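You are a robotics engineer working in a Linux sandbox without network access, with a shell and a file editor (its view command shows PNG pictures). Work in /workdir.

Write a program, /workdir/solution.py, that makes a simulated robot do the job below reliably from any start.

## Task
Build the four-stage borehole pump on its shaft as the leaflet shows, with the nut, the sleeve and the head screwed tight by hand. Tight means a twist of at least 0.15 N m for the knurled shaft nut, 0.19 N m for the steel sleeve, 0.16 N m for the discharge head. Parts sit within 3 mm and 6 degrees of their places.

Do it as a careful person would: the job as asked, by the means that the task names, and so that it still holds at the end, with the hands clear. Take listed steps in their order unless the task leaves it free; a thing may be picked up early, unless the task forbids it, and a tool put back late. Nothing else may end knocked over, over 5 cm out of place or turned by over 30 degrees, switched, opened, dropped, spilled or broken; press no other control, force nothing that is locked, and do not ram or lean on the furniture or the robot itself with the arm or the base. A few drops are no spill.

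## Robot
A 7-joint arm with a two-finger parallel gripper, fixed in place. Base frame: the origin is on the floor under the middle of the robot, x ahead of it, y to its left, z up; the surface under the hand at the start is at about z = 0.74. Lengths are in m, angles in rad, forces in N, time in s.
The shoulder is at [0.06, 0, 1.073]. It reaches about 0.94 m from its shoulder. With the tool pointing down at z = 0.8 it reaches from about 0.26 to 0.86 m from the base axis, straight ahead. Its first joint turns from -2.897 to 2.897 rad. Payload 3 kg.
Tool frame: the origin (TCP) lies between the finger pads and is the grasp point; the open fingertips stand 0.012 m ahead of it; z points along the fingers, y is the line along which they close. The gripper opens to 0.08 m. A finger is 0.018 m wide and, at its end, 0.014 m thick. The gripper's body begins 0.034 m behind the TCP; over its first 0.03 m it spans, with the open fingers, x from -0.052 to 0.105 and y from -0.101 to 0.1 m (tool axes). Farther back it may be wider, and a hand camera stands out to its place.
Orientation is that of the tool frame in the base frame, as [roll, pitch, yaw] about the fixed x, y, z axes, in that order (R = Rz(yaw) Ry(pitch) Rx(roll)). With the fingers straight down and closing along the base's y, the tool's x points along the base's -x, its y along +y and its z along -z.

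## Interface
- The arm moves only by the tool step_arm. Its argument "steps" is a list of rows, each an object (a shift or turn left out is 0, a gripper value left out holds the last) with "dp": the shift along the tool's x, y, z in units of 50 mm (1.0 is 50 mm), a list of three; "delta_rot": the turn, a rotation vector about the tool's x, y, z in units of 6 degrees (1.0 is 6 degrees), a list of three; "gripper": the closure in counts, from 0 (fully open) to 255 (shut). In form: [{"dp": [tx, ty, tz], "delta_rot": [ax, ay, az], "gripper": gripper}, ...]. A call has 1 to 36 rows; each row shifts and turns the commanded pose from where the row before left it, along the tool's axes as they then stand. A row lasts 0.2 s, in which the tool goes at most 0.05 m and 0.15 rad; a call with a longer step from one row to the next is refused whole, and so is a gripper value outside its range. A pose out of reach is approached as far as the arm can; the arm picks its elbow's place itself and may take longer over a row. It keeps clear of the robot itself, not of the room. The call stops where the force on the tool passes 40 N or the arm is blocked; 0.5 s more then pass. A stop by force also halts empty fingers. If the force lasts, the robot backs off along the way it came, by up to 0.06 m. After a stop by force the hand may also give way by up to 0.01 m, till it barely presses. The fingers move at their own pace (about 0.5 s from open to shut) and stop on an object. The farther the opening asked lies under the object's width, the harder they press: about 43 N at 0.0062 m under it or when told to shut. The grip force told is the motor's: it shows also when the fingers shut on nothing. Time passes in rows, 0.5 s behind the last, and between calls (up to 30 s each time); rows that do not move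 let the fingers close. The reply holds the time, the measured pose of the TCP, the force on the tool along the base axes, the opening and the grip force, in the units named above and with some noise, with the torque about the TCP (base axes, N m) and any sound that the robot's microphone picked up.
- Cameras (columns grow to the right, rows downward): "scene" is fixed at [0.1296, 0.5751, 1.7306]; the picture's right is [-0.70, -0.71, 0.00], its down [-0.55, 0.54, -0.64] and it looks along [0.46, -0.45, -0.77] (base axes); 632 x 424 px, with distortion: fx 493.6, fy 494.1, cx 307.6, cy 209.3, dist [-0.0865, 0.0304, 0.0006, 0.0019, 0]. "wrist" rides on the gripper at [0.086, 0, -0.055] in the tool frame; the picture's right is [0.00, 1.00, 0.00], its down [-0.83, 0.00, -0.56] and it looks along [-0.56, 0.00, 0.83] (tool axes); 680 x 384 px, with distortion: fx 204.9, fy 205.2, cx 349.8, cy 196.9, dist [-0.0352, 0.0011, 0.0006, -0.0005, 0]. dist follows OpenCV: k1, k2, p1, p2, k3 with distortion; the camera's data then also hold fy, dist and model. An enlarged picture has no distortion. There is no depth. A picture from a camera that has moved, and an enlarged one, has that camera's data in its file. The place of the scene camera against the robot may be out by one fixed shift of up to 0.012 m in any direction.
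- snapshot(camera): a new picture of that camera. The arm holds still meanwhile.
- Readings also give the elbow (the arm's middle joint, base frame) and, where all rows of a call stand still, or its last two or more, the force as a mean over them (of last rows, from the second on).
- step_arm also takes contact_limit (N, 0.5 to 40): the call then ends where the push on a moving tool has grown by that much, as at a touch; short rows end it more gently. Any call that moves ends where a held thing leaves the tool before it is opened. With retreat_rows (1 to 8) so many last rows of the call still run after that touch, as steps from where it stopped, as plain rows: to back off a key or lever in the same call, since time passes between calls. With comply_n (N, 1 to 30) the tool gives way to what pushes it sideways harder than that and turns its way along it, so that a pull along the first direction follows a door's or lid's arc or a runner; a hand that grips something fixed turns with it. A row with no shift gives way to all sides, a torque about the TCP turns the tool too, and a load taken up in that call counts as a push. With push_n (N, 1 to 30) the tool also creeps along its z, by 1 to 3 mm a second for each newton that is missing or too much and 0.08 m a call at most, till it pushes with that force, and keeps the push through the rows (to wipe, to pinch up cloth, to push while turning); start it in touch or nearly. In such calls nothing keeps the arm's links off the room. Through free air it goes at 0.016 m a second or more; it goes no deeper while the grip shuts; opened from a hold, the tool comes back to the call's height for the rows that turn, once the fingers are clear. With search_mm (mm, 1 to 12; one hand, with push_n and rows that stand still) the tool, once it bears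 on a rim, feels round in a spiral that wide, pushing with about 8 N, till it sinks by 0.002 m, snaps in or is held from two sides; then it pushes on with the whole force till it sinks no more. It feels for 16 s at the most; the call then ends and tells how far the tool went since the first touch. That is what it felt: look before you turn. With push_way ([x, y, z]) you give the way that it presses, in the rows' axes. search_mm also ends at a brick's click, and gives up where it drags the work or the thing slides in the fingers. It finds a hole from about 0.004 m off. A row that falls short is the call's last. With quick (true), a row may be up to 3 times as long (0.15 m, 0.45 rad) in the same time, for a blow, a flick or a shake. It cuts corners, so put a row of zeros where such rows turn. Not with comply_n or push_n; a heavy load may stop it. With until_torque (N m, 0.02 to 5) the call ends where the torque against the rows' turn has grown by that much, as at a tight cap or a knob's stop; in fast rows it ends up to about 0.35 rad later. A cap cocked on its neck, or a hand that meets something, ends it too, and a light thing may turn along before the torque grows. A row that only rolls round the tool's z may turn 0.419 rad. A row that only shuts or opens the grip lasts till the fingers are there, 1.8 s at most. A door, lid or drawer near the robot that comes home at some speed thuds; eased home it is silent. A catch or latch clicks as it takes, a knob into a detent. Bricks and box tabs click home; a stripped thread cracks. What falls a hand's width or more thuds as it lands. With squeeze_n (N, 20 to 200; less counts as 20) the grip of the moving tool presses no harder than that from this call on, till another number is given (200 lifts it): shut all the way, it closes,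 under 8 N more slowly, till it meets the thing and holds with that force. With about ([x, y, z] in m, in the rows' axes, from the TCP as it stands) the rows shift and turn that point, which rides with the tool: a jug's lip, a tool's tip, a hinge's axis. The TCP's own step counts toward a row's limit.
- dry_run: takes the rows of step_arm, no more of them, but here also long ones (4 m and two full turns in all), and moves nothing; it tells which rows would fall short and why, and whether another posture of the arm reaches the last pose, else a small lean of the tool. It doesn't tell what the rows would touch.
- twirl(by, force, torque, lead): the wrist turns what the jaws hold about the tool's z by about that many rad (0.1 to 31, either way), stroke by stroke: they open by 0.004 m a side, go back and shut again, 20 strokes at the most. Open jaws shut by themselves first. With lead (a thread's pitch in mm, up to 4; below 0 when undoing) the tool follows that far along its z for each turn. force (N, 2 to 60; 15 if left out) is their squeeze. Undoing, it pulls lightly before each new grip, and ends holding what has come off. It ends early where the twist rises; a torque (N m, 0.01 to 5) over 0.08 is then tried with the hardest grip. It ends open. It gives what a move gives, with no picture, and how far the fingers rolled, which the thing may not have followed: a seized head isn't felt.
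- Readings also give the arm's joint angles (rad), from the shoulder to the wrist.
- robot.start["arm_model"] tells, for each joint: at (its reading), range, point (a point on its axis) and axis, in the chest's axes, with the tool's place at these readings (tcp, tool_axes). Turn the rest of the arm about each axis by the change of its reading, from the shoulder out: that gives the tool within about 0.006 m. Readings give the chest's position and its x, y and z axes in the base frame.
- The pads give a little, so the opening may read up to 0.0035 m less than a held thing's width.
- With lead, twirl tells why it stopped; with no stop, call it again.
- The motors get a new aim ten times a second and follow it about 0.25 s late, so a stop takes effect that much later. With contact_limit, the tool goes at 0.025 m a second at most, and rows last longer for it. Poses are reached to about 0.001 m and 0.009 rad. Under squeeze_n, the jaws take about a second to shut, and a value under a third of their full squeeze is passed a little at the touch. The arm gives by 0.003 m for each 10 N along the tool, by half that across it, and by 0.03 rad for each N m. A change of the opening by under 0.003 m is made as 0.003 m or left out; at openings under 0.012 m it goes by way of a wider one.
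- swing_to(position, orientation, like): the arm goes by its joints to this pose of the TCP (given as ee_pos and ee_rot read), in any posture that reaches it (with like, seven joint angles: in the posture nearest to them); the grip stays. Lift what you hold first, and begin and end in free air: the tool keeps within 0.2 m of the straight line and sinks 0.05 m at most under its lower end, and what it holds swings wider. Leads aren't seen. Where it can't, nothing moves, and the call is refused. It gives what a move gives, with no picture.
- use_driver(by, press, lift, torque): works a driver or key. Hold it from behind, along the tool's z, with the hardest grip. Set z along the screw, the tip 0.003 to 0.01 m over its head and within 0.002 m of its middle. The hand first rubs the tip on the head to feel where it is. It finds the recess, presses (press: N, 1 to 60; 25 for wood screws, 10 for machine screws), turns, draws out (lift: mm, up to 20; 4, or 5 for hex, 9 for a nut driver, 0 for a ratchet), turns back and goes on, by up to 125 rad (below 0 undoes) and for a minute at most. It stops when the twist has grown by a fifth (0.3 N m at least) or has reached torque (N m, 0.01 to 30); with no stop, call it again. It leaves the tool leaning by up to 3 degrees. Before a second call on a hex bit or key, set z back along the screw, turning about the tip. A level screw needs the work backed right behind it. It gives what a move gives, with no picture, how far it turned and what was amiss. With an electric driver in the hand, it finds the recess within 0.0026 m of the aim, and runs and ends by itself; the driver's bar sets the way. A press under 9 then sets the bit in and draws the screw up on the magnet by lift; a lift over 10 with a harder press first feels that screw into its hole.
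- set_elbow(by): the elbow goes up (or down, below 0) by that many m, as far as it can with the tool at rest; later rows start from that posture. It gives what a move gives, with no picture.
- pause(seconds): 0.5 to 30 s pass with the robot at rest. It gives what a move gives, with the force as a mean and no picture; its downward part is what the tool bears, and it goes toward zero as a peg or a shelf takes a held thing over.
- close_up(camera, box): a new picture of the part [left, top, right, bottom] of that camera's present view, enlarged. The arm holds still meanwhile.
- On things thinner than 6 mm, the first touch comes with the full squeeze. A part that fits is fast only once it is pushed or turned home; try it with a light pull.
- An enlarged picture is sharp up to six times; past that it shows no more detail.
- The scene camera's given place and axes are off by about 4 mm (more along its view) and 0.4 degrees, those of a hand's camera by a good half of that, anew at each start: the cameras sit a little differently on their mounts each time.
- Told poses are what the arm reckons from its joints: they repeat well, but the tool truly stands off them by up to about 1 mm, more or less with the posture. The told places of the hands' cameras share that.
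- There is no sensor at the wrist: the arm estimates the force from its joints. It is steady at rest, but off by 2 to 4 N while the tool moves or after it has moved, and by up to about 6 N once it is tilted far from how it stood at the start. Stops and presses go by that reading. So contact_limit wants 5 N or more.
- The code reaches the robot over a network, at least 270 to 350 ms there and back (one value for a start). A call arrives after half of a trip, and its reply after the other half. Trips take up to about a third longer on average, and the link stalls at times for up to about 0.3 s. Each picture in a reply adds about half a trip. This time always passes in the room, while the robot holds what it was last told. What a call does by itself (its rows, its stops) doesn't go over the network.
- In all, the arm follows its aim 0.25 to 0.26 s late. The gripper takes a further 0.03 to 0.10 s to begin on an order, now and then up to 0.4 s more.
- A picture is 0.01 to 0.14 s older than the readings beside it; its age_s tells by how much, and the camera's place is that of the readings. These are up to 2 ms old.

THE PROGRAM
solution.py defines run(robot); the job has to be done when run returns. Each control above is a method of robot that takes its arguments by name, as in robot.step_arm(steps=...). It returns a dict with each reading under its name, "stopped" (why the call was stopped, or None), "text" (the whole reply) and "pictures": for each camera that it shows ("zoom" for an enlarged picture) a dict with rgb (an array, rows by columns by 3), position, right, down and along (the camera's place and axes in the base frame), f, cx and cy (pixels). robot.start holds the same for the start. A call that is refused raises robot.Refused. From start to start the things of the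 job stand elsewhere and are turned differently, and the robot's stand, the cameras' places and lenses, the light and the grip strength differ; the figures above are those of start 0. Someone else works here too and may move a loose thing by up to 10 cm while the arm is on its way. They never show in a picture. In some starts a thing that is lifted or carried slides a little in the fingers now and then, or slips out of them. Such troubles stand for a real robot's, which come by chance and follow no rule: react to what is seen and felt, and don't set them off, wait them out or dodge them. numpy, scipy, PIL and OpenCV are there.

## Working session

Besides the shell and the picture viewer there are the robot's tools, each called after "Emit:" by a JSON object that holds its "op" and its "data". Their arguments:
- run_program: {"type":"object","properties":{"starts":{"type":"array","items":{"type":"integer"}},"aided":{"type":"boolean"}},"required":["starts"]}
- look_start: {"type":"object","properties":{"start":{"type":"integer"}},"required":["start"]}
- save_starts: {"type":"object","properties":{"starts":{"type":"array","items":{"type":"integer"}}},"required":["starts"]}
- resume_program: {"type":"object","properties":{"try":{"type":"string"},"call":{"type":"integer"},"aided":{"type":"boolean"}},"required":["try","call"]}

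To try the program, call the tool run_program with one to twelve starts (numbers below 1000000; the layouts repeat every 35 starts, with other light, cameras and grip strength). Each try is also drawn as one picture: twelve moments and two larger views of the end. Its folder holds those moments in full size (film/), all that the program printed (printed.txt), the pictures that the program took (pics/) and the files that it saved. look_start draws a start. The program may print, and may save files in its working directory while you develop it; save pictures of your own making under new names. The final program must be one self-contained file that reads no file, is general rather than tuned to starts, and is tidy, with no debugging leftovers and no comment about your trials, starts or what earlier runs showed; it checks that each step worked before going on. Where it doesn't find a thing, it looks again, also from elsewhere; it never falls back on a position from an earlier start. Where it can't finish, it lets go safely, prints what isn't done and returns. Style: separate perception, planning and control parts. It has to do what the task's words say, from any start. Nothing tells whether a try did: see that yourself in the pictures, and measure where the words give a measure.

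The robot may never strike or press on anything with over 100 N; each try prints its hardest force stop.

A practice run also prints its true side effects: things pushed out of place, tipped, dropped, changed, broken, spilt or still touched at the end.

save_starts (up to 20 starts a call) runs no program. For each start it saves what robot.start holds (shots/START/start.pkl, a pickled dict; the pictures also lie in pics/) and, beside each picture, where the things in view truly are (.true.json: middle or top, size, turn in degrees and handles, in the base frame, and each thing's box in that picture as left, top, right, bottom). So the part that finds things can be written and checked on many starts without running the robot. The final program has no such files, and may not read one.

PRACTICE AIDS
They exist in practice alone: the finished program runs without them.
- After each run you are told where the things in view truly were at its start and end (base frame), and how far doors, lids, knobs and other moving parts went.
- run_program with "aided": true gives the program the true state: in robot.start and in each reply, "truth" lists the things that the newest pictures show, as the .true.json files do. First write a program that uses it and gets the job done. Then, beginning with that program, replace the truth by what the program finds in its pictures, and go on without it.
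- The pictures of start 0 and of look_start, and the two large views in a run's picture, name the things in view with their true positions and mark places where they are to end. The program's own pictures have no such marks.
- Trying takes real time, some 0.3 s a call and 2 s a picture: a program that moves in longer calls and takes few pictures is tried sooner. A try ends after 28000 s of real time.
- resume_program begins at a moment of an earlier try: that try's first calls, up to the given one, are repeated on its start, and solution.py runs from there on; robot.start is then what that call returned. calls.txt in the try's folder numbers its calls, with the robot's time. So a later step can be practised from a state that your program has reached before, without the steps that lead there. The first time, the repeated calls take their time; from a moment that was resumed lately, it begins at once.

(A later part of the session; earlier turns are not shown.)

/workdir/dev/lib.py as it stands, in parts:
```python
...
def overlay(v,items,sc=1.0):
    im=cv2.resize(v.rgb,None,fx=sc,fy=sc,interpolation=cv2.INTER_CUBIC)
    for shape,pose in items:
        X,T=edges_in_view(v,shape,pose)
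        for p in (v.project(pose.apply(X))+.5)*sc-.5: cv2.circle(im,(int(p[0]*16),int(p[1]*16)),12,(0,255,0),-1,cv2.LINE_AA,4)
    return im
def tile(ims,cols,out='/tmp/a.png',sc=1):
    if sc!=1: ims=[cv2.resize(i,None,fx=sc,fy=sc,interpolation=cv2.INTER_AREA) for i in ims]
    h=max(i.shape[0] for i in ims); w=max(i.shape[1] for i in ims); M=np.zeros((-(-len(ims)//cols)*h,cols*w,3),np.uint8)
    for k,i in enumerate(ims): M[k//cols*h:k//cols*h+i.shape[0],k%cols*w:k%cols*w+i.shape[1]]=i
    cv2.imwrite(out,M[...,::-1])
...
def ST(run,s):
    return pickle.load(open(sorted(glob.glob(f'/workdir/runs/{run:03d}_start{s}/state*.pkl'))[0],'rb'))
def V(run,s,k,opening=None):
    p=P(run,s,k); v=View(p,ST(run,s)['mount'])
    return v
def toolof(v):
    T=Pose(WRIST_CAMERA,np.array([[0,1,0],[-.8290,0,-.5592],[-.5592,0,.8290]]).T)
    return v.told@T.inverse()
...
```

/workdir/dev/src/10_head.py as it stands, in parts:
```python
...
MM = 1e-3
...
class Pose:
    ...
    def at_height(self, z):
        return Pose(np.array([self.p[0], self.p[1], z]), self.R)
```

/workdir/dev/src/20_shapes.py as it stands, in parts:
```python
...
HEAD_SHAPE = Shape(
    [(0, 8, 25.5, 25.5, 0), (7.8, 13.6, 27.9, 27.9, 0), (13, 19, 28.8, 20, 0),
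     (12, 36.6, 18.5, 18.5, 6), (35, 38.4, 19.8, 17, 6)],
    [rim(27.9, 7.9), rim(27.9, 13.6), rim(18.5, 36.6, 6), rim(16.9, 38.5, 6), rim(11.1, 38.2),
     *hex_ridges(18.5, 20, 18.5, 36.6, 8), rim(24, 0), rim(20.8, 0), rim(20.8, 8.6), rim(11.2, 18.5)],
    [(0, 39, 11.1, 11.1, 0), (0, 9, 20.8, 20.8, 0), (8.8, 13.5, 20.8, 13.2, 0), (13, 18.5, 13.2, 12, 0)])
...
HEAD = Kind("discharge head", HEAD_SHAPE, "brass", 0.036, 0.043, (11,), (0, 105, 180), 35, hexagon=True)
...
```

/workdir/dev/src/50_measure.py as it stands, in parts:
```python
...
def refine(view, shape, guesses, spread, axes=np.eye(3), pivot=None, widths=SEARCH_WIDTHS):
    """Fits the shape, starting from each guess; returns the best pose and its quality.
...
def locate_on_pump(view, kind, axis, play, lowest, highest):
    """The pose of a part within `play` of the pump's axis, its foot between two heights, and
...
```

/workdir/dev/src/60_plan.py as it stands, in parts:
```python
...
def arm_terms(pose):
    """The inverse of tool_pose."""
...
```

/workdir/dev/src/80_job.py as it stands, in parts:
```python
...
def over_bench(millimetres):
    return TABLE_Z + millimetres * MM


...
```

```bash
cd /workdir && grep -E "^\[(65[0-9]|66[0-9]) " runs/045_start35/printed.txt | cut -c1-190; echo; grep -E "^\[(41[5-9]|42[0-9]) " runs/045_start89/printed.txt | cut -c1-190; echo;  grep -E "^\[(37[0-9]|38[0-3]) " runs/045_start51/printed.txt | cut -c1-190
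```

```text
[650 1500 p142]   in hand [ 0.79 -0.61  1.37] [-0.0515 -0.5159  0.0001] 0.9
[651 1503 p142]    ! stopped in row 4: the force on the tool changed by as much as was aske None [0.5087 0.3037 0.8685] [ 1.   1.8 -2.2] 0.0552 
[651 1503 p142]    feel [0.68 0.   5.57] [ 1.   1.8 -2.2]
[657 1516 p142]    swung [ 1.27 -0.01 -0.68  2.06 -0.02  1.1   1.11]
[659 1518 p143]   look steel sleeve [0.5135 0.3028 0.8105] [-0.5419  1.2568] 0 [0.84, 0.84]
[660 1518 p143]   grasp [ 0.5887  0.5453  0.876  -0.     -0.     -1.1123] True 0.074 0.0
[662 1520 p144]   hover [ 0.01   -0.2042] 0.82
[663 1524 p144]    feel [-0.0324  0.1725 -0.1   ] [ 0.9 -0.3  1.5]
[664 1525 p144]    ! stopped in row 1: the force on the tool passed its limit at 40 N (the  None [0.513  0.3024 0.8763] [ 0.4 -0.5  1.2] 0.0559 
[664 1525 p144]    grip first 0.0559 21.2
[665 1526 p144]    grip 0.0559 21.2
[668 1532 p145]   in hand [-0.329   0.068   0.0015] [ 0.1577 -0.1015 -0.    ] 0.97
[669 1534 p145]    settle [0.324  0.0136 0.1002] [ 0.2026 -0.1537 -0.3358]

[415 866 p90]   in hand [ 0.1178 -0.1337 -0.0863] [ 0.0097  0.0957 -0.    ] 0.91
[416 869 p90]    feel [0.0837 0.3559 0.5317] [ 0.1 -1.8 -2.4]
[421 877 p91]   look steel sleeve [ 0.5549 -0.2807  0.8105] [-2.16 -2.34] 180 [0.88, 0.88]
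[422 877 p91]   grasp [-0.5159  0.569   0.876  -0.     -0.     -1.2013] True 0.074 0.0
[424 880 p92]   hover [0.1279 0.0539] 0.88
[425 884 p92]    feel [-0.3456 -0.2625 -0.1   ] [ 1.5  1.2 -0.8]
[426 885 p92]    ! stopped in row 1: the force on the tool passed its limit at 40 N (the  None [ 0.5546 -0.281   0.8762] [ 1.3  2.9 -1.6] 0.0564 
[426 885 p92]    grip first 0.0564 23.4
[427 886 p92]    grip 0.0564 22.9

[370 819 p83]    settle [-0.0565  0.0314  0.3964] [0.0971 0.0697 0.0269]
[371 878 p83]    twirl [ 0.605  -0.1501  0.9215] 0.0713 16.406 6
[373 879 p84]   on pump [-0.0066 -0.2439  0.1716] 0.01474218140975422 0.93
[375 884 p84]    feel [-0.4565  0.1314  0.4284] [-0.9  1.3  1.7]
[376 885 p84]    settle [-0.0565 -0.5686 -0.6716] [-0.1616 -0.1084  0.0211]
[377 886 p84]    ! the force on the tool passed its limit at 40 N (the readings are from  None [ 0.6051 -0.1495  0.921 ] [-0.4  0.1  0.4] 0.0564 
[377 886 p84]    twirl [ 0.6051 -0.1495  0.921 ] 0.0564 0.0 0
[379 888 p85]   on pump [ 0.0311 -0.1108  0.0541] 0.1013572533776205 0.95
[381 892 p85]    feel [-0.0565 -0.1686 -0.4541] [-0.9 -1.   1. ]
[382 893 p85]    settle [ 0.1435 -0.1686  0.5459] [ 0.0395 -0.3757  0.0483]
[383 916 p85]    ! the twist at the wrist rose to the torque asked for None [ 0.6051 -0.15    0.9206] [-1.5  0.9  0.5] 0.0709 
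[383 916 p85]    twirl [ 0.6051 -0.15    0.9206] 0.0709 2.112 3
```

```bash
cd /workdir && cat dev/src/70_arm.py dev/src/50_measure.py
```

```text
# ======================================================================================
# Control
# ======================================================================================

ROWS_PER_CALL = 36
GENTLE_SQUEEZE, FULL_SQUEEZE = 30, 200


def rows_through(poses):
    return [{"dp": (s.p / 0.05).tolist(), "delta_rot": (rotvec(s.R) / (6 * DEG)).tolist()}
            for s in steps_between(poses)]


def gripper_counts(opening):
    return int(round(np.clip(255 * (1 - opening / 0.08), 0, 255)))


class Arm:
    """Moves the tool, works the fingers and takes pictures with the wrist camera.
    `load` is the thing in the fingers, with its pose in the tool's frame."""

    def __init__(self, robot):
        self.robot = robot
        self.mount = np.zeros(6)
        self.load = None
        self._read(robot.start)
        self._lens = self.snapshot()
        self._lens_pose = self.pose

    def _ask(self, control, **arguments):
        try:
            return getattr(self.robot, control)(**arguments)
        except self.robot.Refused as refusal:
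            raise Trouble(f"the robot refused a call ({refusal})") from refusal

    def _read(self, reply):
        self.pose = Pose(np.array(reply["ee_pos"]), Rotation.from_euler("xyz", reply["ee_rot"]).as_matrix())
        self.opening, self.stopped = reply["opening"], reply["stopped"]
        self.joints = np.array(reply["joint angles"])
        self.terms = arm_terms(self.pose)
        self.terms[5] = wrap(self.terms[5] + self.joints[6]) - self.joints[6]
        self.reply = reply; self.force = np.array(reply["force"])  #dbg
        if self.stopped or reply.get("heard"): log("   !", (self.stopped or "")[:70], reply.get("heard"), self.pose.p, self.force, self.opening, self.joints if 'blocked' in (self.stopped or '') else '')  #dbg
        if self.load and (self.opening < 0.004 or "left the tool" in (self.stopped or "")):
            raise Trouble(f"the {self.load.kind.name} slipped in the fingers")

    @property
    def roll(self):
        return self.terms[5]

    def _follow(self, goal, pace=1.0, opening=None, via=(), **options):
        rows = rows_through([self.pose] + path_along([self.terms, *map(arm_terms, [*via, goal])], pace))
        if opening is not None:
            rows[-min(len(rows), 6)]["gripper"] = gripper_counts(opening)
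        for first in range(0, len(rows), ROWS_PER_CALL):
            self._read(self._ask("step_arm", steps=rows[first:first + ROWS_PER_CALL], **options))
            if self.stopped:
                break

    def is_at(self, goal, tolerance=0.006):
        miss = self.pose.inverse() @ goal
        return np.linalg.norm(miss.p) < tolerance and np.linalg.norm(rotvec(miss.R)) < 10 * tolerance

    def move(self, goal, pace=1.0, opening=None, via=()):
        """Goes to a pose through free air."""
        self._follow(goal, pace, opening, via)
        if not self.stopped and not self.is_at(goal) and self.is_at(goal, 0.04):
            self._follow(goal, pace)
        if self.stopped or not self.is_at(goal):
            log("   short", self.terms, arm_terms(goal), self.reply["joint angles"])  #dbg
            raise Trouble("the arm did not get where it was sent")

    def reaches(self, goals):
        """Whether the joints allow a way through these poses."""
        path = path_along([self.terms, *map(arm_terms, goals)], 1.0)
        path = path[::-(len(path) // ROWS_PER_CALL + 1)][::-1]
        reply = self._ask("dry_run", steps=rows_through([self.pose] + path))
        if "would fall short" in reply: log("   dry", arm_terms(goals[-1]), reply["text"][:200])  #dbg
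        return "would fall short" not in reply

    def straighten(self):
        """Brings the elbow back where it has wandered to the side; tells whether it had."""
        wandered = abs(self.joints[2]) > 0.7
        if wandered:
            bearing, radius, z, _, _, roll = self.terms
            self.move(tool_pose(bearing, np.clip(radius, 0.45, 0.68), max(z, 1.08), roll=np.clip(roll, -1.2, 2.4)))
            self._read(self._ask("swing_to", position=self.pose.p.tolist(),
                                 orientation=Rotation.from_matrix(self.pose.R).as_euler("xyz").tolist(),
                                 like=[bearing, 0.1, 0, 2.0, 0, 1.0, -self.roll]))
            log("   swung", self.joints)  #dbg
        return wandered

    def raise_elbow(self):
        self._read(self._ask("set_elbow", by=0.3))
        log("   elbow", self.joints, self.reply["elbow"], self.reply["text"][:100])  #dbg

    def settle(self, goal, tolerance=0.0004):
        """Goes to a pose and corrects the small miss that friction in the joints leaves."""
        for _ in range(5):
            self._follow(goal, pace=0.5)
            if self.stopped or (gap(self.pose.p, goal.p) < tolerance and self.is_at(goal, 0.0012)):
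                break
        log("   settle", (self.pose.p - goal.p) / MM, rotvec(self.pose.R @ goal.R.T) / DEG)  #dbg

    def feel(self, goal, limit=10):
        """Goes slowly towards a pose and stops at a touch; tells whether it got there."""
        self._follow(goal, pace=0.4, contact_limit=limit)
        log("   feel", (self.pose.p - goal.p) / MM, self.force)  #dbg
        return self.is_at(goal, 0.0025)

    def meets_something(self, opening):
        """Closes the fingers gently to this opening; tells whether something stopped them."""
        self._read(self._ask("step_arm", steps=[{"gripper": gripper_counts(opening)}], squeeze_n=GENTLE_SQUEEZE))
        log("   probe", self.opening, opening, self.reply["finger_force"])  #dbg
        return self.opening > opening + 0.002

    def grip(self, thing, width):
        """Shuts the fingers gently on a thing, and then hard on a heavy one; tells whether they
        hold something of this width."""
        self.load = None
        self._read(self._ask("step_arm", steps=[{"gripper": 255}], squeeze_n=GENTLE_SQUEEZE))
        if thing.kind.heavy or self.stopped:
            log("   grip first", self.opening, self.reply["finger_force"])  #dbg
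            squeeze = FULL_SQUEEZE if thing.kind.heavy else GENTLE_SQUEEZE
            self._read(self._ask("step_arm", steps=[{"gripper": 255}] * 2, squeeze_n=squeeze))
        log("   grip", self.opening, self.reply["finger_force"])  #dbg
        if -0.005 < self.opening - width < 0.003 and not self.stopped:
            self.load = thing.moved(self.pose.inverse())
        return self.load is not None

    def still_holds(self):
        """Lets the fingers come to rest, and forgets the load if they are empty."""
        load, self.load = self.load, None
        if load:
            self._read(self._ask("step_arm", steps=[{"gripper": 255}]))
            self.load = load if self.opening > 0.004 else None
        return self.load is not None

    def release(self, margin=0.016):
        self.load = None
        self._read(self._ask("step_arm", steps=[{"gripper": gripper_counts(self.opening + margin)}]))

    def twirl(self, **options):
        """Turns what is between the fingers; tells whether the twist rose to the torque asked."""
        self._read(self._ask("twirl", **options))
        log("   twirl", self.pose.p, self.opening, self.reply.get("fingers rolled"), self.reply.get("strokes"))  #dbg
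        return "torque" in (self.stopped or "")

    def scene(self):
        return View(self._ask("snapshot", camera="scene")["pictures"]["scene"])

    def snapshot(self):
        picture = self._ask("snapshot", camera="wrist")["pictures"]["wrist"]
        return View(picture, self.mount, hand_screen(self.pose, self.opening))

    def close_up(self, point, radius):
        """An enlarged picture of what lies within `radius` of a point."""
        ball = point + radius * np.vstack([np.eye(3), -np.eye(3)])
        pixels = self._lens.project((self._lens_pose @ self.pose.inverse()).apply(ball))
        size = self._lens.size
        extent = size * np.clip((np.ptp(pixels, axis=0) / size).max(), 1 / 6, 1)
        corner = np.clip(pixels.mean(axis=0) - extent / 2, 0, size - extent)
        box = [int(v) for v in (*corner, *(corner + extent))]
        picture = self._ask("close_up", camera="wrist", box=box)["pictures"]["zoom"]
        return View(picture, self.mount, hand_screen(self.pose, self.opening))


# ======================================================================================
# Perception: exact poses from enlarged pictures
# ======================================================================================

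GOOD_FIT, SURE_FIT = 0.6, 0.8
NO_SHIFT = np.zeros((1, 3))


def fit_quality(views, shape, pose):
    return float(np.mean([edge_scores(v, shape, pose, NO_SHIFT, 1.5)[0] for v in views]))


def best_shifts(view, shape, poses, shifts, blur):
    """Each pose at its best shift, the best of them first."""
    scored = []
    for pose in poses:
        scores = edge_scores(view, shape, pose, shifts, blur)
        scored.append((scores.max(), pose.shifted(shifts[scores.argmax()])))
    return [pose for _, pose in sorted(scored, key=lambda s: -s[0])]


def refine(view, shape, guesses, spread, axes=np.eye(3), pivot=None, widths=SEARCH_WIDTHS):
    """Fits the shape, starting from each guess; returns the best pose and its quality.
    `spread` holds three shifts along and three turns about `axes`, through `pivot`."""
    results = []
    for guess in guesses:
        frame = Pose(guess.apply(UP * shape.height / 2) if pivot is None else pivot, axes)
        local = frame.inverse() @ guess

        def place(numbers):
            return frame @ Pose(numbers[:3], rot(numbers[3:])) @ local

        pose = place(fit_edges([view], shape, place, np.zeros(6), np.maximum(spread, 1e-6), widths))
        results.append((pose, fit_quality([view], shape, pose)))
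    return max(results, key=lambda r: r[1])


def turned(pose, angles):
    return [pose @ Pose(np.zeros(3), rot_z(a)) for a in angles]


def locate_stand(view, rough):
    """The stand's pose near a rough place, and the quality of the fit."""
    step = 2.5 / view.scale_at(rough)
    guesses = best_shifts(view, STAND_SHAPE, turned(standing_at(rough), np.arange(0, 90, 5) * DEG),
                          square_grid(0.025, step), 2.5)
    return refine(view, STAND_SHAPE, guesses[:2], [0.003, 0.003, 0, 0, 0, 0.05])


def calibrate(overviews, tip_views, stand):
    """From views evenly spread round the stand: its exact pose, how the camera sits on the
    hand, and the quality of the fit in the worst overview."""
    views = overviews + tip_views

    def place(numbers):
        for view in views:
            view.set_mount(numbers[3:])
        return standing_at(numbers, numbers[2])

    place(np.zeros(9))
    seen = [best_shifts(view, STAND_SHAPE, [stand], square_grid(0.016, 0.0008), 2.5)[0].p for view in overviews]
    middle = np.mean(seen, axis=0)
    shift = np.mean([(middle - point) @ view.told.R for view, point in zip(overviews, seen)], axis=0)
    numbers = [*middle[:2], heading(stand.R[:, 0]), *shift, 0, 0, 0]
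    for used, widths in ((overviews, (12, 8, 5, 3)), (views, (12, 8, 5, 3, 2.5))):
        numbers = fit_edges(used, STAND_SHAPE, place, numbers, [0.005, 0.005, 0.05, *[0.003] * 3, *[0.004] * 3], widths)
    stand = place(numbers)
    return stand, numbers[3:], min(fit_quality([view], STAND_SHAPE, stand) for view in overviews)


def locate_shaft(views, stand):
    """The shaft's axis, from close views all round its tip, and the quality of the fit.
    The pose's x axis points to a corner of the shaft's hexagon."""
    poses, shifts = turned(stand, np.arange(0, 60, 4) * DEG), square_grid(0.003, 0.0002)
    fits = [refine(view, SHAFT_SHAPE, best_shifts(view, SHAFT_SHAPE, poses, shifts, 2.0)[:3],
                   [0.001, 0.001, 0, 0, 0, 0.1], widths=(4, 3, 2.5)) for view in views]
    corner = np.mean([quality * np.exp(6j * heading(pose.R[:, 0])) for pose, quality in fits])
    return standing_at(np.mean([pose.p for pose, _ in fits], axis=0), np.angle(corner) / 6), abs(corner)


def spun(kind, poses):
    """These poses, with each turn of the part's hexagon if it has one."""
    return [p for pose in poses for p in turned(pose, np.arange(-30, 30, 10) * DEG if kind.hexagon else [0])]


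def locate_near(view, thing, reach):
    """The thing's pose within `reach` of where it is believed to be, and the fit's quality."""
    kind, middle = thing.kind, Pose(thing.centre)
    shifts = square_grid(reach, max(2.5 / view.scale_at(thing.centre), reach / 50))
    swings = [0] if thing.on_end else np.arange(-9, 10, 3) * DEG
    poses = [pose @ middle.inverse() @ thing.pose for pose in turned(middle, swings)]
    guesses = best_shifts(view, kind.shape, spun(kind, poses), shifts, 2.5)[:3]
    return refine(view, kind.shape, guesses, [0.003, 0.003, 0, 0, 0, 0.1 * (kind.hexagon or not thing.on_end)])


def locate_resting(view, kind, point, lean, reach):
    """The pose of a part that rests near a point at this lean, whichever way it points."""
    shape = kind.shape
    yaws = [0] if lean in (0, 180) else np.arange(0, 180 if kind.even else 360, 10) * DEG
    poses = [resting_at(shape, point, yaw, lean * DEG) for yaw in yaws]
    if len(poses) > 1:
        poses = best_shifts(view, shape, poses, square_grid(reach, 5 / view.scale_at(point)), 4.0)[:4]
        reach = 0.003
    return max((locate_near(view, Thing(kind, pose), reach) for pose in poses), key=lambda fit: fit[1])


def recognise(view, believed, kinds, reach):
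    """What is really near a thing's believed place: a part of one of these kinds, standing or
    tipped over. None if nothing fits."""
    def judged(kind, pose, quality):
        thing = Thing(kind, pose)
        if thing.upright and kind.top_mark:
            quality = min(quality, fit_quality([view], kind.top_mark, pose) + 0.1)
        return thing, quality - 0.06 * (not thing.on_end)

    def at_rest(kind, lean):
        ray = believed.centre - view.pose.p
        middle = resting_at(kind.shape, believed.centre, 0, lean * DEG).apply(UP * kind.shape.height / 2)
        point = view.pose.p + ray * (middle[2] - view.pose.p[2]) / ray[2]
        return judged(kind, *locate_resting(view, kind, point, lean, reach))

    fits = [judged(believed.kind, *locate_near(view, believed, reach))]
    for on_end, kind in itertools.product((True, False), kinds):
        fits += [at_rest(kind, lean) for lean in kind.rests
                 if (lean % 180 == 0) == on_end and not (kind.even and lean == 180)]
        if max(quality for _, quality in fits) > SURE_FIT:
            break
    thing, quality = max(fits, key=lambda fit: fit[1])
    log("  look", thing.kind.name, thing.centre, (thing.centre - believed.centre)[:2] / MM, round(lean_of(thing.pose.R) / DEG), [round(q, 2) for _, q in fits])  #dbg
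    return thing if quality > GOOD_FIT else None


def locate_in_hand(view, tool, thing):
    """The pose of a held thing, which may have slid between the pads, and the fit's quality.
    It is taken to have pivoted too only where that fits clearly better."""
    shape, local = thing.kind.shape, tool.inverse() @ thing.pose
    shifts = square_grid(0.012, 0.0007)[:, [0, 2, 1]] @ tool.R.T

    def fit(guesses, play):
        spread = [0.002, 0.0007, 0.002, 0.004, play, 0.04 * thing.kind.hexagon]
        pose, _ = refine(view, shape, guesses, spread, tool.R, tool.p)
        sight = unit(pose.apply(shape.height * UP) - view.pose.p)
        depths = [pose.shifted(depth * sight) for depth in np.arange(-4, 5) * MM]
        return refine(view, shape, depths, spread, tool.R, tool.p, widths=(2,))

    slid = fit([thing.pose] + best_shifts(view, shape, [thing.pose], shifts, 3.0), 0.01)
    poses = [tool @ Pose(np.zeros(3), rot([0, a, 0])) @ local for a in np.arange(-24, 25, 4) * DEG]
    pivoted = fit(best_shifts(view, shape, poses, shifts, 3.0)[:3], 0.03)
    return pivoted if pivoted[1] > slid[1] + 0.05 else (steadied(view, tool, thing, slid[0]), slid[1])


def steadied(view, tool, thing, pose):
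    """One picture tells a thing's distance poorly, the more so the smaller it is. This moves a
    held thing's fitted pose along the line of sight, towards where its weight would take it."""
    shape = thing.kind.shape
    sight, across = unit(pose.apply(shape.height * UP) - view.pose.p), unit(np.cross(tool.R[:, 1], UP))
    miss = np.clip(((pose @ thing.pose.inverse()).apply(tool.p) - tool.p) @ across, -0.005, 0.005)
    slant = sight @ across
    return pose.shifted(-sight * miss * slant / (slant ** 2 + (shape.radius / 0.03) ** 2))


def locate_on_pump(view, kind, axis, play, lowest, highest):
    """The pose of a part within `play` of the pump's axis, its foot between two heights, and
    the quality of the fit."""
    shape = kind.shape
    poses = turned(axis.at_height(lowest), np.arange(0, 60 if kind is HEAD else 1, 6) * DEG)
    heights = np.arange(0, highest - lowest, 0.0007)[:, None] * UP
    shifts = (heights[:, None] + square_grid(play, 0.001)).reshape(-1, 3)
    sideways = max(play / 2, 0.0003)
    pose, quality = refine(view, shape, best_shifts(view, shape, poses, shifts, 2.0)[:2],
                           [sideways, sideways, 0.002, 0.02, 0.02, 0.05 if kind.hexagon else 0])
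    return pose, quality * (pose.p[2] > lowest)
```

```bash
cd /workdir && cat > /tmp/y1.py <<'E'
import re,glob,collections
rows=[]
for d in sorted(glob.glob('runs/0[3-4]*_start*')):
    r=int(d[5:8])
    if r<30: continue
    try: L=open(d+'/printed.txt').read().splitlines()
    except: continue
    cur=None
    for i,l in enumerate(L):
        m=re.match(r'\[(\d+) (\d+) p\d+\]\s+grip ([\d.]+) ([\d.]+)',l)
        if m:
            first=re.search(r'grip first ([\d.]+) ([\d.]+)',L[i-1])
            cur=dict(run=d[5:],call=int(m[1]),t=int(m[2]),w=float(m[3]),f=float(m[4]),f0=float(first[2]) if first else None,slip=None,stop='40 N' in L[i-2])
            rows.append(cur)
        m=re.match(r'\[(\d+) (\d+) p\d+\].*left the tool',l)
        if m and cur: cur['slip']=(int(m[1])-cur['call'],int(m[2])-cur['t'])
by=collections.defaultdict(list)
for r in rows: by[round(r['w'],2) if r['w']<0.05 else round(r['w']*200)/200].append(r)
for k in sorted(by): print(k,len(by[k]),sum(r['slip'] is not None for r in by[k]))
sl=[r for r in rows if r['f0'] is not None and r['w']>0.05]
for lo,hi in((0,24),(24,28),(28,33),(33,38),(38,99)):
    s=[r for r in sl if lo<=r['f']<hi]; print(lo,hi,len(s),sum(r['slip'] is not None for r in s))
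print([(r['run'],r['f0'],r['f'],r['slip']) for r in sl if r['slip']])
runs=collections.defaultdict(list)
for r in sl: runs[r['run']].append((r['f0'],r['f'],'S' if r['stop'] else ''))
for k in list(runs)[-14:]: print(k,runs[k])
E
python3 /tmp/y1.py
```

```text
0.0 2 1
0.01 251 10
0.02 293 7
0.04 127 6
0.05 277 12
0.055 228 16
0.065 1 0
0 24 38 2
24 28 25 1
28 33 40 4
33 38 14 0
38 99 21 2
[('036_start0', 25.7, 43.1, (2, 5)), ('038_start49', 32.5, 32.0, (3, 7)), ('038_start49', 31.8, 31.8, (2, 3)), ('045_start35', 20.7, 20.9, (3, 12)), ('045_start35', 20.6, 21.1, (3, 4)), ('045_start53', 26.3, 25.7, (3, 9)), ('045_start76', 26.1, 42.7, (5, 12)), ('045_start83', 28.6, 29.2, (1, 2)), ('045_start83', 29.2, 28.5, (1, 3))]
038_start50 [(28.3, 27.9, ''), (27.8, 28.0, '')]
038_start54 [(29.9, 29.8, ''), (30.2, 30.1, ''), (31.1, 30.0, ''), (29.3, 29.6, ''), (30.8, 30.5, ''), (29.0, 29.1, '')]
045_start35 [(21.5, 20.9, ''), (20.3, 21.4, ''), (20.7, 20.9, ''), (21.0, 21.3, ''), (20.6, 21.1, ''), (21.3, 21.2, ''), (21.2, 21.2, 'S')]
045_start37 [(22.8, 23.3, ''), (22.8, 23.6, '')]
045_start51 [(28.8, 28.5, ''), (28.1, 28.1, '')]
045_start52 [(31.0, 31.1, ''), (28.7, 37.0, ''), (29.3, 36.7, ''), (30.2, 30.4, ''), (29.0, 37.2, ''), (29.8, 29.5, '')]
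045_start53 [(26.3, 25.7, '')]
045_start70 [(23.1, 23.2, ''), (22.8, 22.7, ''), (23.0, 23.3, ''), (22.8, 22.5, ''), (23.1, 22.4, ''), (22.9, 23.0, '')]
045_start71 [(30.1, 30.1, ''), (30.2, 29.9, '')]
045_start73 [(24.2, 23.9, ''), (23.8, 24.3, ''), (23.7, 23.8, ''), (23.6, 23.6, ''), (24.2, 24.2, ''), (24.0, 23.8, '')]
045_start74 [(29.9, 29.2, ''), (28.9, 28.9, '')]
045_start76 [(26.1, 42.7, ''), (25.4, 43.0, ''), (26.5, 42.6, ''), (25.6, 43.1, ''), (25.6, 42.6, ''), (25.6, 42.5, ''), (26.4, 42.9, '')]
045_start83 [(29.3, 28.9, ''), (29.3, 30.2, ''), (28.6, 29.2, ''), (28.5, 29.1, ''), (28.8, 35.7, ''), (36.1, 35.6, ''), (29.7, 30.2, ''), (29.2, 28.5, ''), (28.2, 35.2, ''), (28.8, 35.7, ''), (28.0, 36.4, ''), (29.1, 29.1, ''), (29.4, 29.2, ''), (29.7, 29.0, ''), (28.9, 35.9, ''), (28.9, 28.9, ''), (28.5, 28.8, '')]
045_start89 [(22.4, 23.0, ''), (23.4, 22.9, 'S'), (22.4, 23.4, ''), (23.0, 22.8, ''), (23.1, 23.1, ''), (23.3, 22.4, '')]
```

```bash
cd /workdir && grep -E "^\[(6[6-9][0-9]) " runs/045_start76/printed.txt | cut -c1-190; ls runs/045_start76 | head -20; tail -5 runs/045_start76/calls.txt | cut -c1-300; for d in runs/045_start*; do grep "on pump" $d/printed.txt | tail -1 | cut -c1-100; done
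```

```text
[660 1592 p143]   in hand [0.1271 0.3923 0.2668] [-0.1042  0.1936  0.0576] 0.96
[664 1599 p143]    settle [ 0.0744 -0.2755  0.6296] [-0.1806  0.0439  0.1249]
[665 1600 p143]    feel [0.4744 0.4245 0.2296] [-0.5  0.2  0.7]
[670 1606 p143]    settle [ 0.6744 -0.4755  0.5296] [-0.1319  0.1484 -0.3333]
[671 1608 p143]    ! stopped in row 3: the force on the tool changed by as much as was aske None [ 0.3574 -0.4968  0.9603] [-2.   1.1  0.7] 0.0422 
[671 1608 p143]    feel [-0.13  0.12  5.73] [-2.   1.1  0.7]
[671 1608 p143]   foot at 184.03
[674 1610 p144]   on pump [-0.04 -0.1   5.27] 0.1393361559460889 0.95
[676 1614 p144]    feel [0.2489 0.2538 0.1326] [-0.5 -2.3  2.9]
[679 1618 p144]    settle [0.0489 0.0538 0.1326] [ 0.0169  0.1183 -0.032 ]
[680 1685 p144]    twirl [ 0.3575 -0.4975  0.956 ] 0.0642 18.675 7
[686 1720 p145]   on pump [ 0.27 -0.43  2.06] 0.2580527662799388 0.96
[688 1726 p145]    feel [-0.0511 -0.1462 -0.463 ] [ 0.3 -0.2  2.6]
[689 1727 p145]    settle [0.3489 0.0538 0.337 ] [-0.274   0.0902  0.3022]
[690 1740 p145]    ! the twist at the wrist rose to the torque asked for None [ 0.3586 -0.497   0.9571] [-1.  -1.1  2.5] 0.0648 
[690 1740 p145]    twirl [ 0.3586 -0.497   0.9571] 0.0648 0.035 2
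[692 1742 p146]   on pump [0.36 0.15 1.64] 0.41490271366471476 0.99
calls.txt
film
film.png
pics
printed.txt
solution.py
state033.pkl
state057.pkl
state080.pkl
state104.pkl
state124.pkl
state143.pkl
state165.pkl
state176.pkl
state199.pkl
state200.pkl
state227.pkl
state249.pkl
state269.pkl
state301.pkl
689 1727.1 s step_arm
690 1740.4 s twirl
691 1742.1 s step_arm
692 1742.5 s close_up
693 1744.4 s step_arm
[721 1771 p154]   on pump [0.1702 0.1016 0.5206] 0.4131109706083256 0.98
[415 1024 p87]   on pump [ 0.2815  0.1704 -0.0679] 0.3897016326807088 0.98
[421 1058 p92]   on pump [0.1136 0.3592 0.1554] 0.2863545311513569 0.97
[653 1626 p125]   on pump [-0.0112  0.4711  0.1324] 0.4763664734066354 0.96
[535 1100 p120]   on pump [ 0.0276 -0.2397  0.562 ] 0.06465450673896676 0.95
[651 1663 p129]   on pump [ 0.0462 -0.0474  0.1759] 0.2544873226521454 0.95
[444 1080 p95]   on pump [-0.0378  0.0429  0.04  ] 0.4752252119098355 0.95
[567 1504 p116]   on pump [-0.0069  0.3119  0.3506] 0.4521095692205067 0.96
[414 1002 p87]   on pump [0.0889 0.0459 0.0483] 0.4257194408462042 0.94
[692 1742 p146]   on pump [0.36 0.15 1.64] 0.41490271366471476 0.99
[1030 3192 p203]   on pump [ 0.0323  0.1765 -0.1616] 0.2974611148191995 0.97
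[635 1578 p130]   on pump [0.058  0.1324 0.156 ] 0.38057380985783373 0.96
```

```bash
cd /workdir && cat dev/lib.py; sed -n 1,218p dev/src/20_shapes.py
```

```text
import sys,glob,json,os,pickle
sys.path.insert(0,'/workdir/dev')
for _f in sorted(glob.glob('/workdir/dev/src/*.py')): exec(compile(open(_f).read(),_f,'exec'))
from cam import load
def log(*a): pass
np.set_printoptions(precision=4,suppress=True,linewidth=160)
def rundir(run): return glob.glob(f'/workdir/runs/{run:03d}_*')[0]
def pic(run,n): return load(glob.glob(f'{rundir(run)}/pics/{n:03d}_*.png')[0])
def overlay(v,items,sc=1.0):
    im=cv2.resize(v.rgb,None,fx=sc,fy=sc,interpolation=cv2.INTER_CUBIC)
    for shape,pose in items:
        X,T=edges_in_view(v,shape,pose)
        for p in (v.project(pose.apply(X))+.5)*sc-.5: cv2.circle(im,(int(p[0]*16),int(p[1]*16)),12,(0,255,0),-1,cv2.LINE_AA,4)
    return im
def tile(ims,cols,out='/tmp/a.png',sc=1):
    if sc!=1: ims=[cv2.resize(i,None,fx=sc,fy=sc,interpolation=cv2.INTER_AREA) for i in ims]
    h=max(i.shape[0] for i in ims); w=max(i.shape[1] for i in ims); M=np.zeros((-(-len(ims)//cols)*h,cols*w,3),np.uint8)
    for k,i in enumerate(ims): M[k//cols*h:k//cols*h+i.shape[0],k%cols*w:k%cols*w+i.shape[1]]=i
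    cv2.imwrite(out,M[...,::-1])
def peaks(views,pose,rs,zs,sides=0,k=10,shape=None,centres=[(0,0)],turn=0):
    from scipy.ndimage import maximum_filter
    M=np.zeros((len(zs),len(rs)))
    a=(np.arange(72)+.5)/72*2*np.pi; nm=(np.floor(a*sides/(2*np.pi))+.5)*2*np.pi/sides if sides else a
    U=np.c_[np.cos(a+turn),np.sin(a+turn),0*a]/np.cos(a-nm)[:,None]; T=np.c_[-np.sin(nm+turn),np.cos(nm+turn),0*a]@pose.R.T
    for c in centres:
      X=pose.apply((rs[None,:,None,None]*U+zs[:,None,None,None]*UP+[*c,0])*MM)
      for v in views: M+=np.sqrt(v.contrast(v.project(X),v.normals(X,T),.7)).mean(-1)/len(views)/len(centres)
    I=np.argwhere(M==maximum_filter(M,5)); I=sorted(I,key=lambda i:-M[tuple(i)])[:k]
    return [(round(float(rs[j]),1),round(float(zs[i]),1),round(float(M[i,j]),2)) for i,j in I]
KN={'stage impeller':'impeller','diffuser bowl':'bowl','shaft bush':'bush','valve seat':'seat','check valve':'valve','knurled shaft nut':'nut','steel sleeve':'sleeve','discharge head':'head'}
def truth(s):
    T={}
    for c in('scene','wrist'):
        d=json.load(open(f'/workdir/shots/{s}/pics/000_{c}.true.json'))
        for t in d['things']: T[(t['name'],tuple(t['centre']))]=t
    return list(T.values())
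def start(s): return pickle.load(open(f'/workdir/shots/{s}/start.pkl','rb'))
KK=dict(impeller=IMPELLER,bowl=BOWL,bush=BUSH,seat=SEAT,valve=VALVE,nut=NUT,sleeve=SLEEVE,head=HEAD)
COL=dict(bench=(40,70,40),grey=(120,120,120),red=(255,0,0),blue=(0,0,255),brass=(180,120,0),yellow=(255,255,0),dark=(120,0,120),pale=(255,255,255),steel=(0,200,200))
def show(p):
    im=np.zeros(p.in_view.shape+(3,),np.uint8); im[p.masks['open']]=60
    for k,c in COL.items(): im[p.masks[k]]=c
    return im
def start_views(s):
    st=start(s); tool=Pose(np.array(st['ee_pos']),Rotation.from_euler('xyz',st['ee_rot']).as_matrix())
    return View(st['pictures']['scene']),View(st['pictures']['wrist'],screen=hand_screen(tool,.08))
def P(run,s,k):
    fs=[f for f in sorted(glob.glob(f'/workdir/runs/{run:03d}_start{s}/pics/*.png'),key=lambda f:int(os.path.basename(f).split('_')[0])) if not os.path.basename(f).startswith('000')]
    return load(fs[k-1])
def ST(run,s):
    return pickle.load(open(sorted(glob.glob(f'/workdir/runs/{run:03d}_start{s}/state*.pkl'))[0],'rb'))
def V(run,s,k,opening=None):
    p=P(run,s,k); v=View(p,ST(run,s)['mount'])
    return v
def toolof(v):
    T=Pose(WRIST_CAMERA,np.array([[0,1,0],[-.8290,0,-.5592],[-.5592,0,.8290]]).T)
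    return v.told@T.inverse()
import re
def events(run,s,what,kind):
    out=[];cur=''
    for l in open(f'/workdir/runs/{run:03d}_start{s}/printed.txt'):
        m=re.search(r'STEP \d+ (\w+ \w+)',l)
        if m: cur=m[1]
        m=re.search(r'p(\d+)\]   '+what,l)
        if m and cur==kind.name: out.append((int(m[1]),l.strip()))
    return out
def centre_at(v,z):
    d=v.pose.R@np.r_[(v.size/2-v.centre)/v.focal,1]; return v.pose.p+d*(z-v.pose.p[2])/d[2]
RUNS=[(26,1),(26,2),(32,1),(32,3),(32,4),(32,5)]
def bench_of(run,s,which=-1):
    fs=sorted(glob.glob(f'/workdir/runs/{run:03d}_start{s}/state*.pkl'),key=lambda f:int(re.findall(r'state(\d+)',f)[0]))
    d=pickle.load(open(fs[which],'rb')); K={x.kind.name:x.kind for x in STEPS}
    B=Bench(Pose(*d['stand']),d['leaflet'] and Pose(*d['leaflet'])); B.top=d['top']; B.stack_top=d['stack']; B.middle=d['middle']; B.things=[Thing(K[n],Pose(*p)) for n,p in d['things']]
    return B
# ======================================================================================
# Shapes (sizes in mm, z up from the foot; a polygon's radius is taken across its flats)
# ======================================================================================

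def rim(radius, z, sides=0, centre=(0, 0), turn=0.0):
    """Points and tangents of a level circle, or of a polygon with a corner at `turn`."""
    count = 12 * int(np.clip(radius / 3, 3, 8))
    a = (np.arange(count) + 0.5) / count * 2 * np.pi
    normal = (np.floor(a * sides / (2 * np.pi)) + 0.5) * 2 * np.pi / sides if sides else a
    r = radius / np.cos(a - normal)
    a, normal = a + turn, normal + turn
    points = np.c_[centre[0] + r * np.cos(a), centre[1] + r * np.sin(a), np.full(count, z)]
    return points * MM, np.c_[-np.sin(normal), np.cos(normal), np.zeros(count)]


def line(a, b, count):
    a, b = np.array(a, float), np.array(b, float)
    share = (np.arange(count)[:, None] + 0.5) / count
    return (a + share * (b - a)) * MM, np.tile(unit(b - a), (count, 1))


def hex_ridges(r0, z0, r1, z1, count):
    corners = [level(k * 60 * DEG) / np.cos(30 * DEG) for k in range(6)]
    return [line(c * r0 + z0 * UP, c * r1 + z1 * UP, count) for c in corners]


class Shape:
    """A stack of bodies (z0, z1, r0, r1, sides), less bores, with the edges that show."""

    def __init__(self, bodies, edges, bores=()):
        self.bodies, self.bores = bodies, bores
        self.points = np.vstack([e[0] for e in edges])
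        self.tangents = np.vstack([e[1] for e in edges])
        self.height = max(b[1] for b in bodies) * MM
        self.radius = max(max(b[2:4]) for b in bodies) * MM
        self.profile = MM * np.array([(r / np.cos(np.pi / sides) if sides else r, z)
                                      for z0, z1, r0, r1, sides in bodies for r, z in ((r0, z0), (r1, z1))])

    def depth_below(self, R):
        """How far the lowest point lies under the middle of the foot, in this attitude."""
        lean = lean_of(R)
        return float((self.profile @ [np.sin(lean), -np.cos(lean)]).max())

    @staticmethod
    def _within(points, bodies, margin):
        x, y, z = np.moveaxis(points / MM, -1, 0)
        distance, angle = np.hypot(x, y), np.arctan2(y, x)
        found = np.zeros(z.shape, bool)
        for z0, z1, r0, r1, sides in bodies:
            reach = distance
            if sides:
                corner = np.pi / 4 if sides == 4 else 0.0
                reach = distance * np.cos((angle - corner) % (2 * np.pi / sides) - np.pi / sides)
            found |= (z > z0 + margin / 2) & (z < z1 - margin / 2) & (
                reach < r0 + (r1 - r0) * (z - z0) / (z1 - z0) - margin)
        return found

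    def contains(self, points):
        return self._within(points, self.bodies, 0.2) & ~self._within(points, self.bores, -0.2)

    def visible_edges(self, eye):
        """Points and tangents of the edges and flanks seen from `eye` (the shape's frame)."""
        edges = [(self.points, self.tangents)]
        distance = np.hypot(*eye[:2]) / MM
        for z0, z1, r0, r1, sides in self.bodies:
            if not sides and r0 == r1 and z1 - z0 > 5 and distance > 1.2 * r0:
                for side in (-1, 1):
                    foot = r0 * level(heading(eye) + side * np.arccos(r0 / distance))
                    edges.append(line(foot + z0 * UP, foot + z1 * UP, int(min(z1 - z0, 60) / 1.5)))
        points, tangents = (np.vstack(e) for e in zip(*edges))
        ways = unit(eye - points)
        rays = points[:, None] + ways[:, None] * self._probes(points, ways)[..., None]
        seen = ~self.contains(rays).any(axis=1)
        return points[seen], tangents[seen]

    def _probes(self, points, ways):
        """Distances along rays at which to test for the shape: some spread out, and those at
        which the rays pass just under the bodies' end faces and flanks."""
        z0, z1, r0, r1, _ = np.array(self.bodies, float).T * MM
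        spread = np.tile(np.geomspace(0.7 * MM, 2 * self.radius + self.height, 20), (len(points), 1))
        faces = (np.r_[z0 + 0.6 * MM, z1 - 0.6 * MM] - points[:, 2:]) / (ways[:, 2:] + 1e-9)
        a, b, c = ((u * v)[:, :2].sum(axis=1)[:, None] for u, v in ((ways, ways), (ways, points), (points, points)))
        root = np.sqrt(np.maximum(b * b - a * (c - (np.minimum(r0, r1) - MM) ** 2), 0))
        return np.maximum(np.hstack([spread, faces, (root - b) / (a + 1e-9), (-root - b) / (a + 1e-9)]), 0.7 * MM)


IMPELLER_SHAPE = Shape(
    [(0, 2.2, 20, 20, 0), (0, 22, 6.9, 6.9, 6)],
    [rim(20, 0.6), rim(20, 1.8), rim(19.4, 2.4), rim(6.9, 21.6, 6), rim(4.45, 22, 6), rim(4.1, 21.6, 6),
     *hex_ridges(6.9, 11, 6.9, 21.5, 6), rim(4.3, -0.1, 6)],
    [(0, 22, 4.15, 4.15, 6)])
BOWL_SHAPE = Shape(
    [(0, 21, 25, 25, 0), (20, 22, 26, 24, 0)],
    [rim(24.9, 0.4), rim(24.9, 21.2), rim(21.3, 22.1), rim(8.4, 22.1), rim(10.8, 22.1),
     rim(24.4, -0.1), rim(21.4, 0), rim(8.6, 18.9)],
    [(0, 22, 8.4, 8.4, 0), (0, 19, 21.4, 21.4, 0)])
BUSH_SHAPE = Shape(
    [(0, 11.8, 8.4, 8.4, 0)],
    [rim(8.4, 0.5), rim(8.4, 11.6), rim(4.8, 11.7), rim(7.9, -0.1), rim(4.8, 0)],
    [(0, 12, 4.8, 4.8, 0)])
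NUT_SHAPE = Shape(
    [(0, 12, 10.6, 10.6, 0)],
    [rim(10.5, 0.6), rim(10.6, 11.9), rim(3.3, 12), rim(10.2, -0.1), rim(3.3, 0)],
    [(0, 12, 3.2, 3.2, 0)])
SEAT_SHAPE = Shape(
    [(0, 35.5, 25, 25, 0), (34, 37, 26.5, 23.5, 0)],
    [rim(25, 0.3), rim(24.9, 35.6), rim(10.2, 36.2), rim(24.5, -0.1), rim(21.5, 0), rim(10.3, 34.4)],
    [(0, 37, 10.2, 10.2, 0), (0, 34.5, 21.5, 21.5, 0)])
VALVE_SHAPE = Shape(
    [(0, 5, 10, 10, 0), (4.9, 7.8, 16, 16, 0), (7.5, 9.8, 15, 7, 0), (9.8, 22.6, 7, 7, 0), (22, 24, 7.4, 6, 0)],
    [rim(15.9, 5), rim(15.9, 7.8), rim(6.9, 22.6), rim(6, 24), rim(10, 1.4), rim(8.6, 0)])
HEAD_SHAPE = Shape(
    [(0, 8, 25.5, 25.5, 0), (7.8, 13.6, 27.9, 27.9, 0), (13, 19, 28.8, 20, 0),
     (12, 36.6, 18.5, 18.5, 6), (35, 38.4, 19.8, 17, 6)],
    [rim(27.9, 7.9), rim(27.9, 13.6), rim(18.5, 36.6, 6), rim(16.9, 38.5, 6), rim(11.1, 38.2),
     *hex_ridges(18.5, 20, 18.5, 36.6, 8), rim(24, 0), rim(20.8, 0), rim(20.8, 8.6), rim(11.2, 18.5)],
    [(0, 39, 11.1, 11.1, 0), (0, 9, 20.8, 20.8, 0), (8.8, 13.5, 20.8, 13.2, 0), (13, 18.5, 13.2, 12, 0)])
SLEEVE_SHAPE = Shape(
    [(0, 141, 28, 28, 0)],
    [rim(28, 0), rim(26, 0), rim(28, 141), rim(26, 141)],
    [(0, 141, 26, 26, 0)])

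BOLTS = [(x, y) for x in (-46, 46) for y in (-46, 46)]
STAND_SHAPE = Shape(
    [(0, 6.5, 55, 55, 4), (6, 17, 36, 36, 0), (15, 45, 28, 28, 0), (44, 51.5, 25.5, 25.5, 0),
     (52, 152, 4.3, 4.3, 0)],
    [rim(55, 6.5, 4, turn=45 * DEG), rim(28, 45), rim(24, 53), rim(2, 165),
     *(rim(4.6, 10.5, centre=b) for b in BOLTS)])
SHAFT_SHAPE = Shape(
    [(53, 150.7, 4, 4, 6), (150, 153.4, 4.3, 2.95, 6), (153, 164, 3, 3, 0)],
    [rim(4, 150.7, 6), rim(2.95, 153.4, 6), *hex_ridges(4, 150.7, 2.95, 153.4, 4),
     *hex_ridges(4, 115, 4, 150.7, 10)])
SHAFT_TOP = TABLE_Z + 165 * MM


@dataclass(frozen=True)
class Kind:
    """A sort of part. Upright, it is gripped `grip_height` over its foot, where it is `width`
    wide; otherwise at one of its `waists` (mm), where it is widest. It stays on the bench at
    the leans in `rests`; it `rights_itself` from a lean of so many degrees, and `settles` into
    the other rests from so many. An `even` part looks the same either way up; one with a
    `top_mark` does but for that."""
    name: str
    shape: Shape
    colour: str
    grip_height: float
    width: float
    waists: tuple
    rests: tuple
    rights_itself: int
    settles: int = 10
    even: bool = False
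    hexagon: bool = False
    heavy: bool = False
    top_mark: Shape = None

    def comes_to_rest(self, lean):
        """The lean at which the part ends up when it is let go at this one."""
        if lean < (self.rights_itself + 5) * DEG:
            return 0.0
        return min(np.array(self.rests) * DEG, key=lambda rest: abs(rest - lean))


IMPELLER = Kind("stage impeller", IMPELLER_SHAPE, "pale", 0.024, 0.016, (3,), (0, 90, 132, 180), 50, hexagon=True)
BOWL = Kind("diffuser bowl", BOWL_SHAPE, "dark", 0.022, 0.05, (11,), (0, 90, 180), 35,
            top_mark=Shape([(21, 22, 8.4, 8.4, 0)], [rim(8.4, 22.1)]))
BUSH = Kind("shaft bush", BUSH_SHAPE, "red", 0.015, 0.017, (6,), (0, 90, 180), 25, even=True)
NUT = Kind("shaft nut", NUT_SHAPE, "brass", 0.015, 0.022, (6,), (0, 90, 180), 25, settles=25, even=True)
SEAT = Kind("valve seat", SEAT_SHAPE, "blue", 0.036, 0.05, (12, 18, 25), (0, 90, 180), 25,
            top_mark=Shape([(35, 36, 10.2, 10.2, 0)], [rim(10.2, 36.2)]))
VALVE = Kind("check valve", VALVE_SHAPE, "yellow", 0.025, 0.014, (7,), (0, 119, 180), 50)
SLEEVE = Kind("steel sleeve", SLEEVE_SHAPE, "steel", 0.136, 0.056, (15, 35, 70, 106, 126), (0, 90, 180), 0,
              even=True, heavy=True)
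HEAD = Kind("discharge head", HEAD_SHAPE, "brass", 0.036, 0.043, (11,), (0, 105, 180), 35, hexagon=True)


@dataclass(eq=False)
class Thing:
    """A loose part; its pose is that of the middle of its foot."""
    kind: Kind
    pose: Pose

    @property
    def centre(self):
        return self.pose.apply(UP * self.kind.shape.height / 2)

    @property
    def upright(self):
        return lean_of(self.pose.R) < 15 * DEG

    @property
    def on_end(self):
        return abs(self.pose.R[2, 2]) > np.cos(15 * DEG)

    def moved(self, motion):
        return Thing(self.kind, motion @ self.pose)

    def turned_over(self):
        """The same room, taken up with the ends changed."""
        return Thing(self.kind, self.pose @ Pose(self.kind.shape.height * UP, rot([0, np.pi, 0])))

    def outline(self):
        return prism(self.pose, self.kind.shape.radius, self.kind.shape.height)


def prism(pose, radius, height, sides=16, turn=0.0):
    ring = [radius * level(turn + 2 * np.pi * k / sides) for k in range(sides)]
    return pose.apply(np.array([p + z * UP for p in ring for z in (0, height)]))


def standing_at(point, yaw=0.0):
    return Pose(np.array([point[0], point[1], TABLE_Z]), rot_z(yaw))


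def resting_at(shape, point, yaw, lean):
    """A shape on the bench, its middle over `point` and its axis leaning towards `yaw`."""
    R = rot_z(yaw) @ rot([0, lean, 0])
    return Pose(point - R[:, 2] * shape.height / 2, R).at_height(TABLE_Z + shape.depth_below(R))
```

```bash
cd /workdir && sed -n 668,693p runs/045_start76/calls.txt | tr '\n' ';'; cat > /tmp/y2.py <<'E'
exec(open('/workdir/dev/lib.py').read())
for k in (140,143,144,145,146):
    v=V(45,76,k); t=toolof(v); print(k,t.p,arm_terms(t))
ims=[]
d=ST(45,76); print(d.keys())
axis=Pose(*d['axis'])
for k in (144,145,146):
    v=V(45,76,k)
    pose,q=locate_on_pump(v,HEAD,axis,0,over_bench(178.8)-.003,over_bench(190))
    p2,q2=refine(v,HEAD_SHAPE,[pose],[.002,.002,.003,.02,.02,.05])
    print(k,(pose.p-axis.at_height(over_bench(178.8)).p)/MM,q,(p2.p-axis.at_height(over_bench(178.8)).p)/MM,q2)
    ims.append(overlay(v,[(HEAD_SHAPE,pose)]))
tile(ims,2,sc=.9)
E
python3 /tmp/y2.py
```

```text
668 1603.4 s step_arm;669 1604.5 s step_arm;670 1605.6 s step_arm;671 1607.5 s step_arm;672 1608.7 s step_arm;673 1610.4 s step_arm;674 1610.8 s close_up;675 1612.5 s step_arm;676 1614.4 s step_arm;677 1615.4 s step_arm;678 1616.6 s step_arm;679 1617.7 s step_arm;680 1685.0 s twirl;681 1693.0 s step_arm;682 1697.0 s step_arm;683 1705.1 s step_arm;684 1713.8 s step_arm;685 1719.8 s step_arm;686 1720.1 s close_up;687 1724.1 s step_arm;688 1726.1 s step_arm;689 1727.1 s step_arm;690 1740.4 s twirl;691 1742.1 s step_arm;692 1742.5 s close_up;693 1744.4 s step_arm;140 [ 0.3563 -0.4969  0.978 ] [-1.0331  0.5785  0.978   0.0009 -0.0117  0.5441]
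143 [ 0.3568 -0.4959  0.9868] [-1.0315  0.578   0.9868  0.0061 -0.0133  0.5944]
144 [ 0.3566 -0.4971  1.0091] [-1.0328  0.5788  1.0091  0.0032 -0.0031  0.6019]
145 [ 0.3561 -0.4969  1.0086] [-1.0334  0.5784  1.0086 -0.0097  0.0077  3.9021]
146 [ 0.3568 -0.4954  1.0088] [-1.031   0.5775  1.0088  0.      0.      2.1848]
dict_keys(['mount', 'axis', 'stand', 'leaflet', 'top', 'stack', 'middle', 'things', 'call', 'done', 'tops', 'undo'])
144 [-0.0438 -0.1019  5.2674] 0.9513950942501893 [-0.0429 -0.1118  5.2575] 0.9514587130528193
145 [ 0.2714 -0.4261  2.063 ] 0.963212109784477 [ 0.3994 -0.5032  2.2417] 0.9571498364495872
146 [0.355  0.1508 1.6371] 0.9899850026616706 [0.4128 0.1916 1.5814] 0.990212848679116
```

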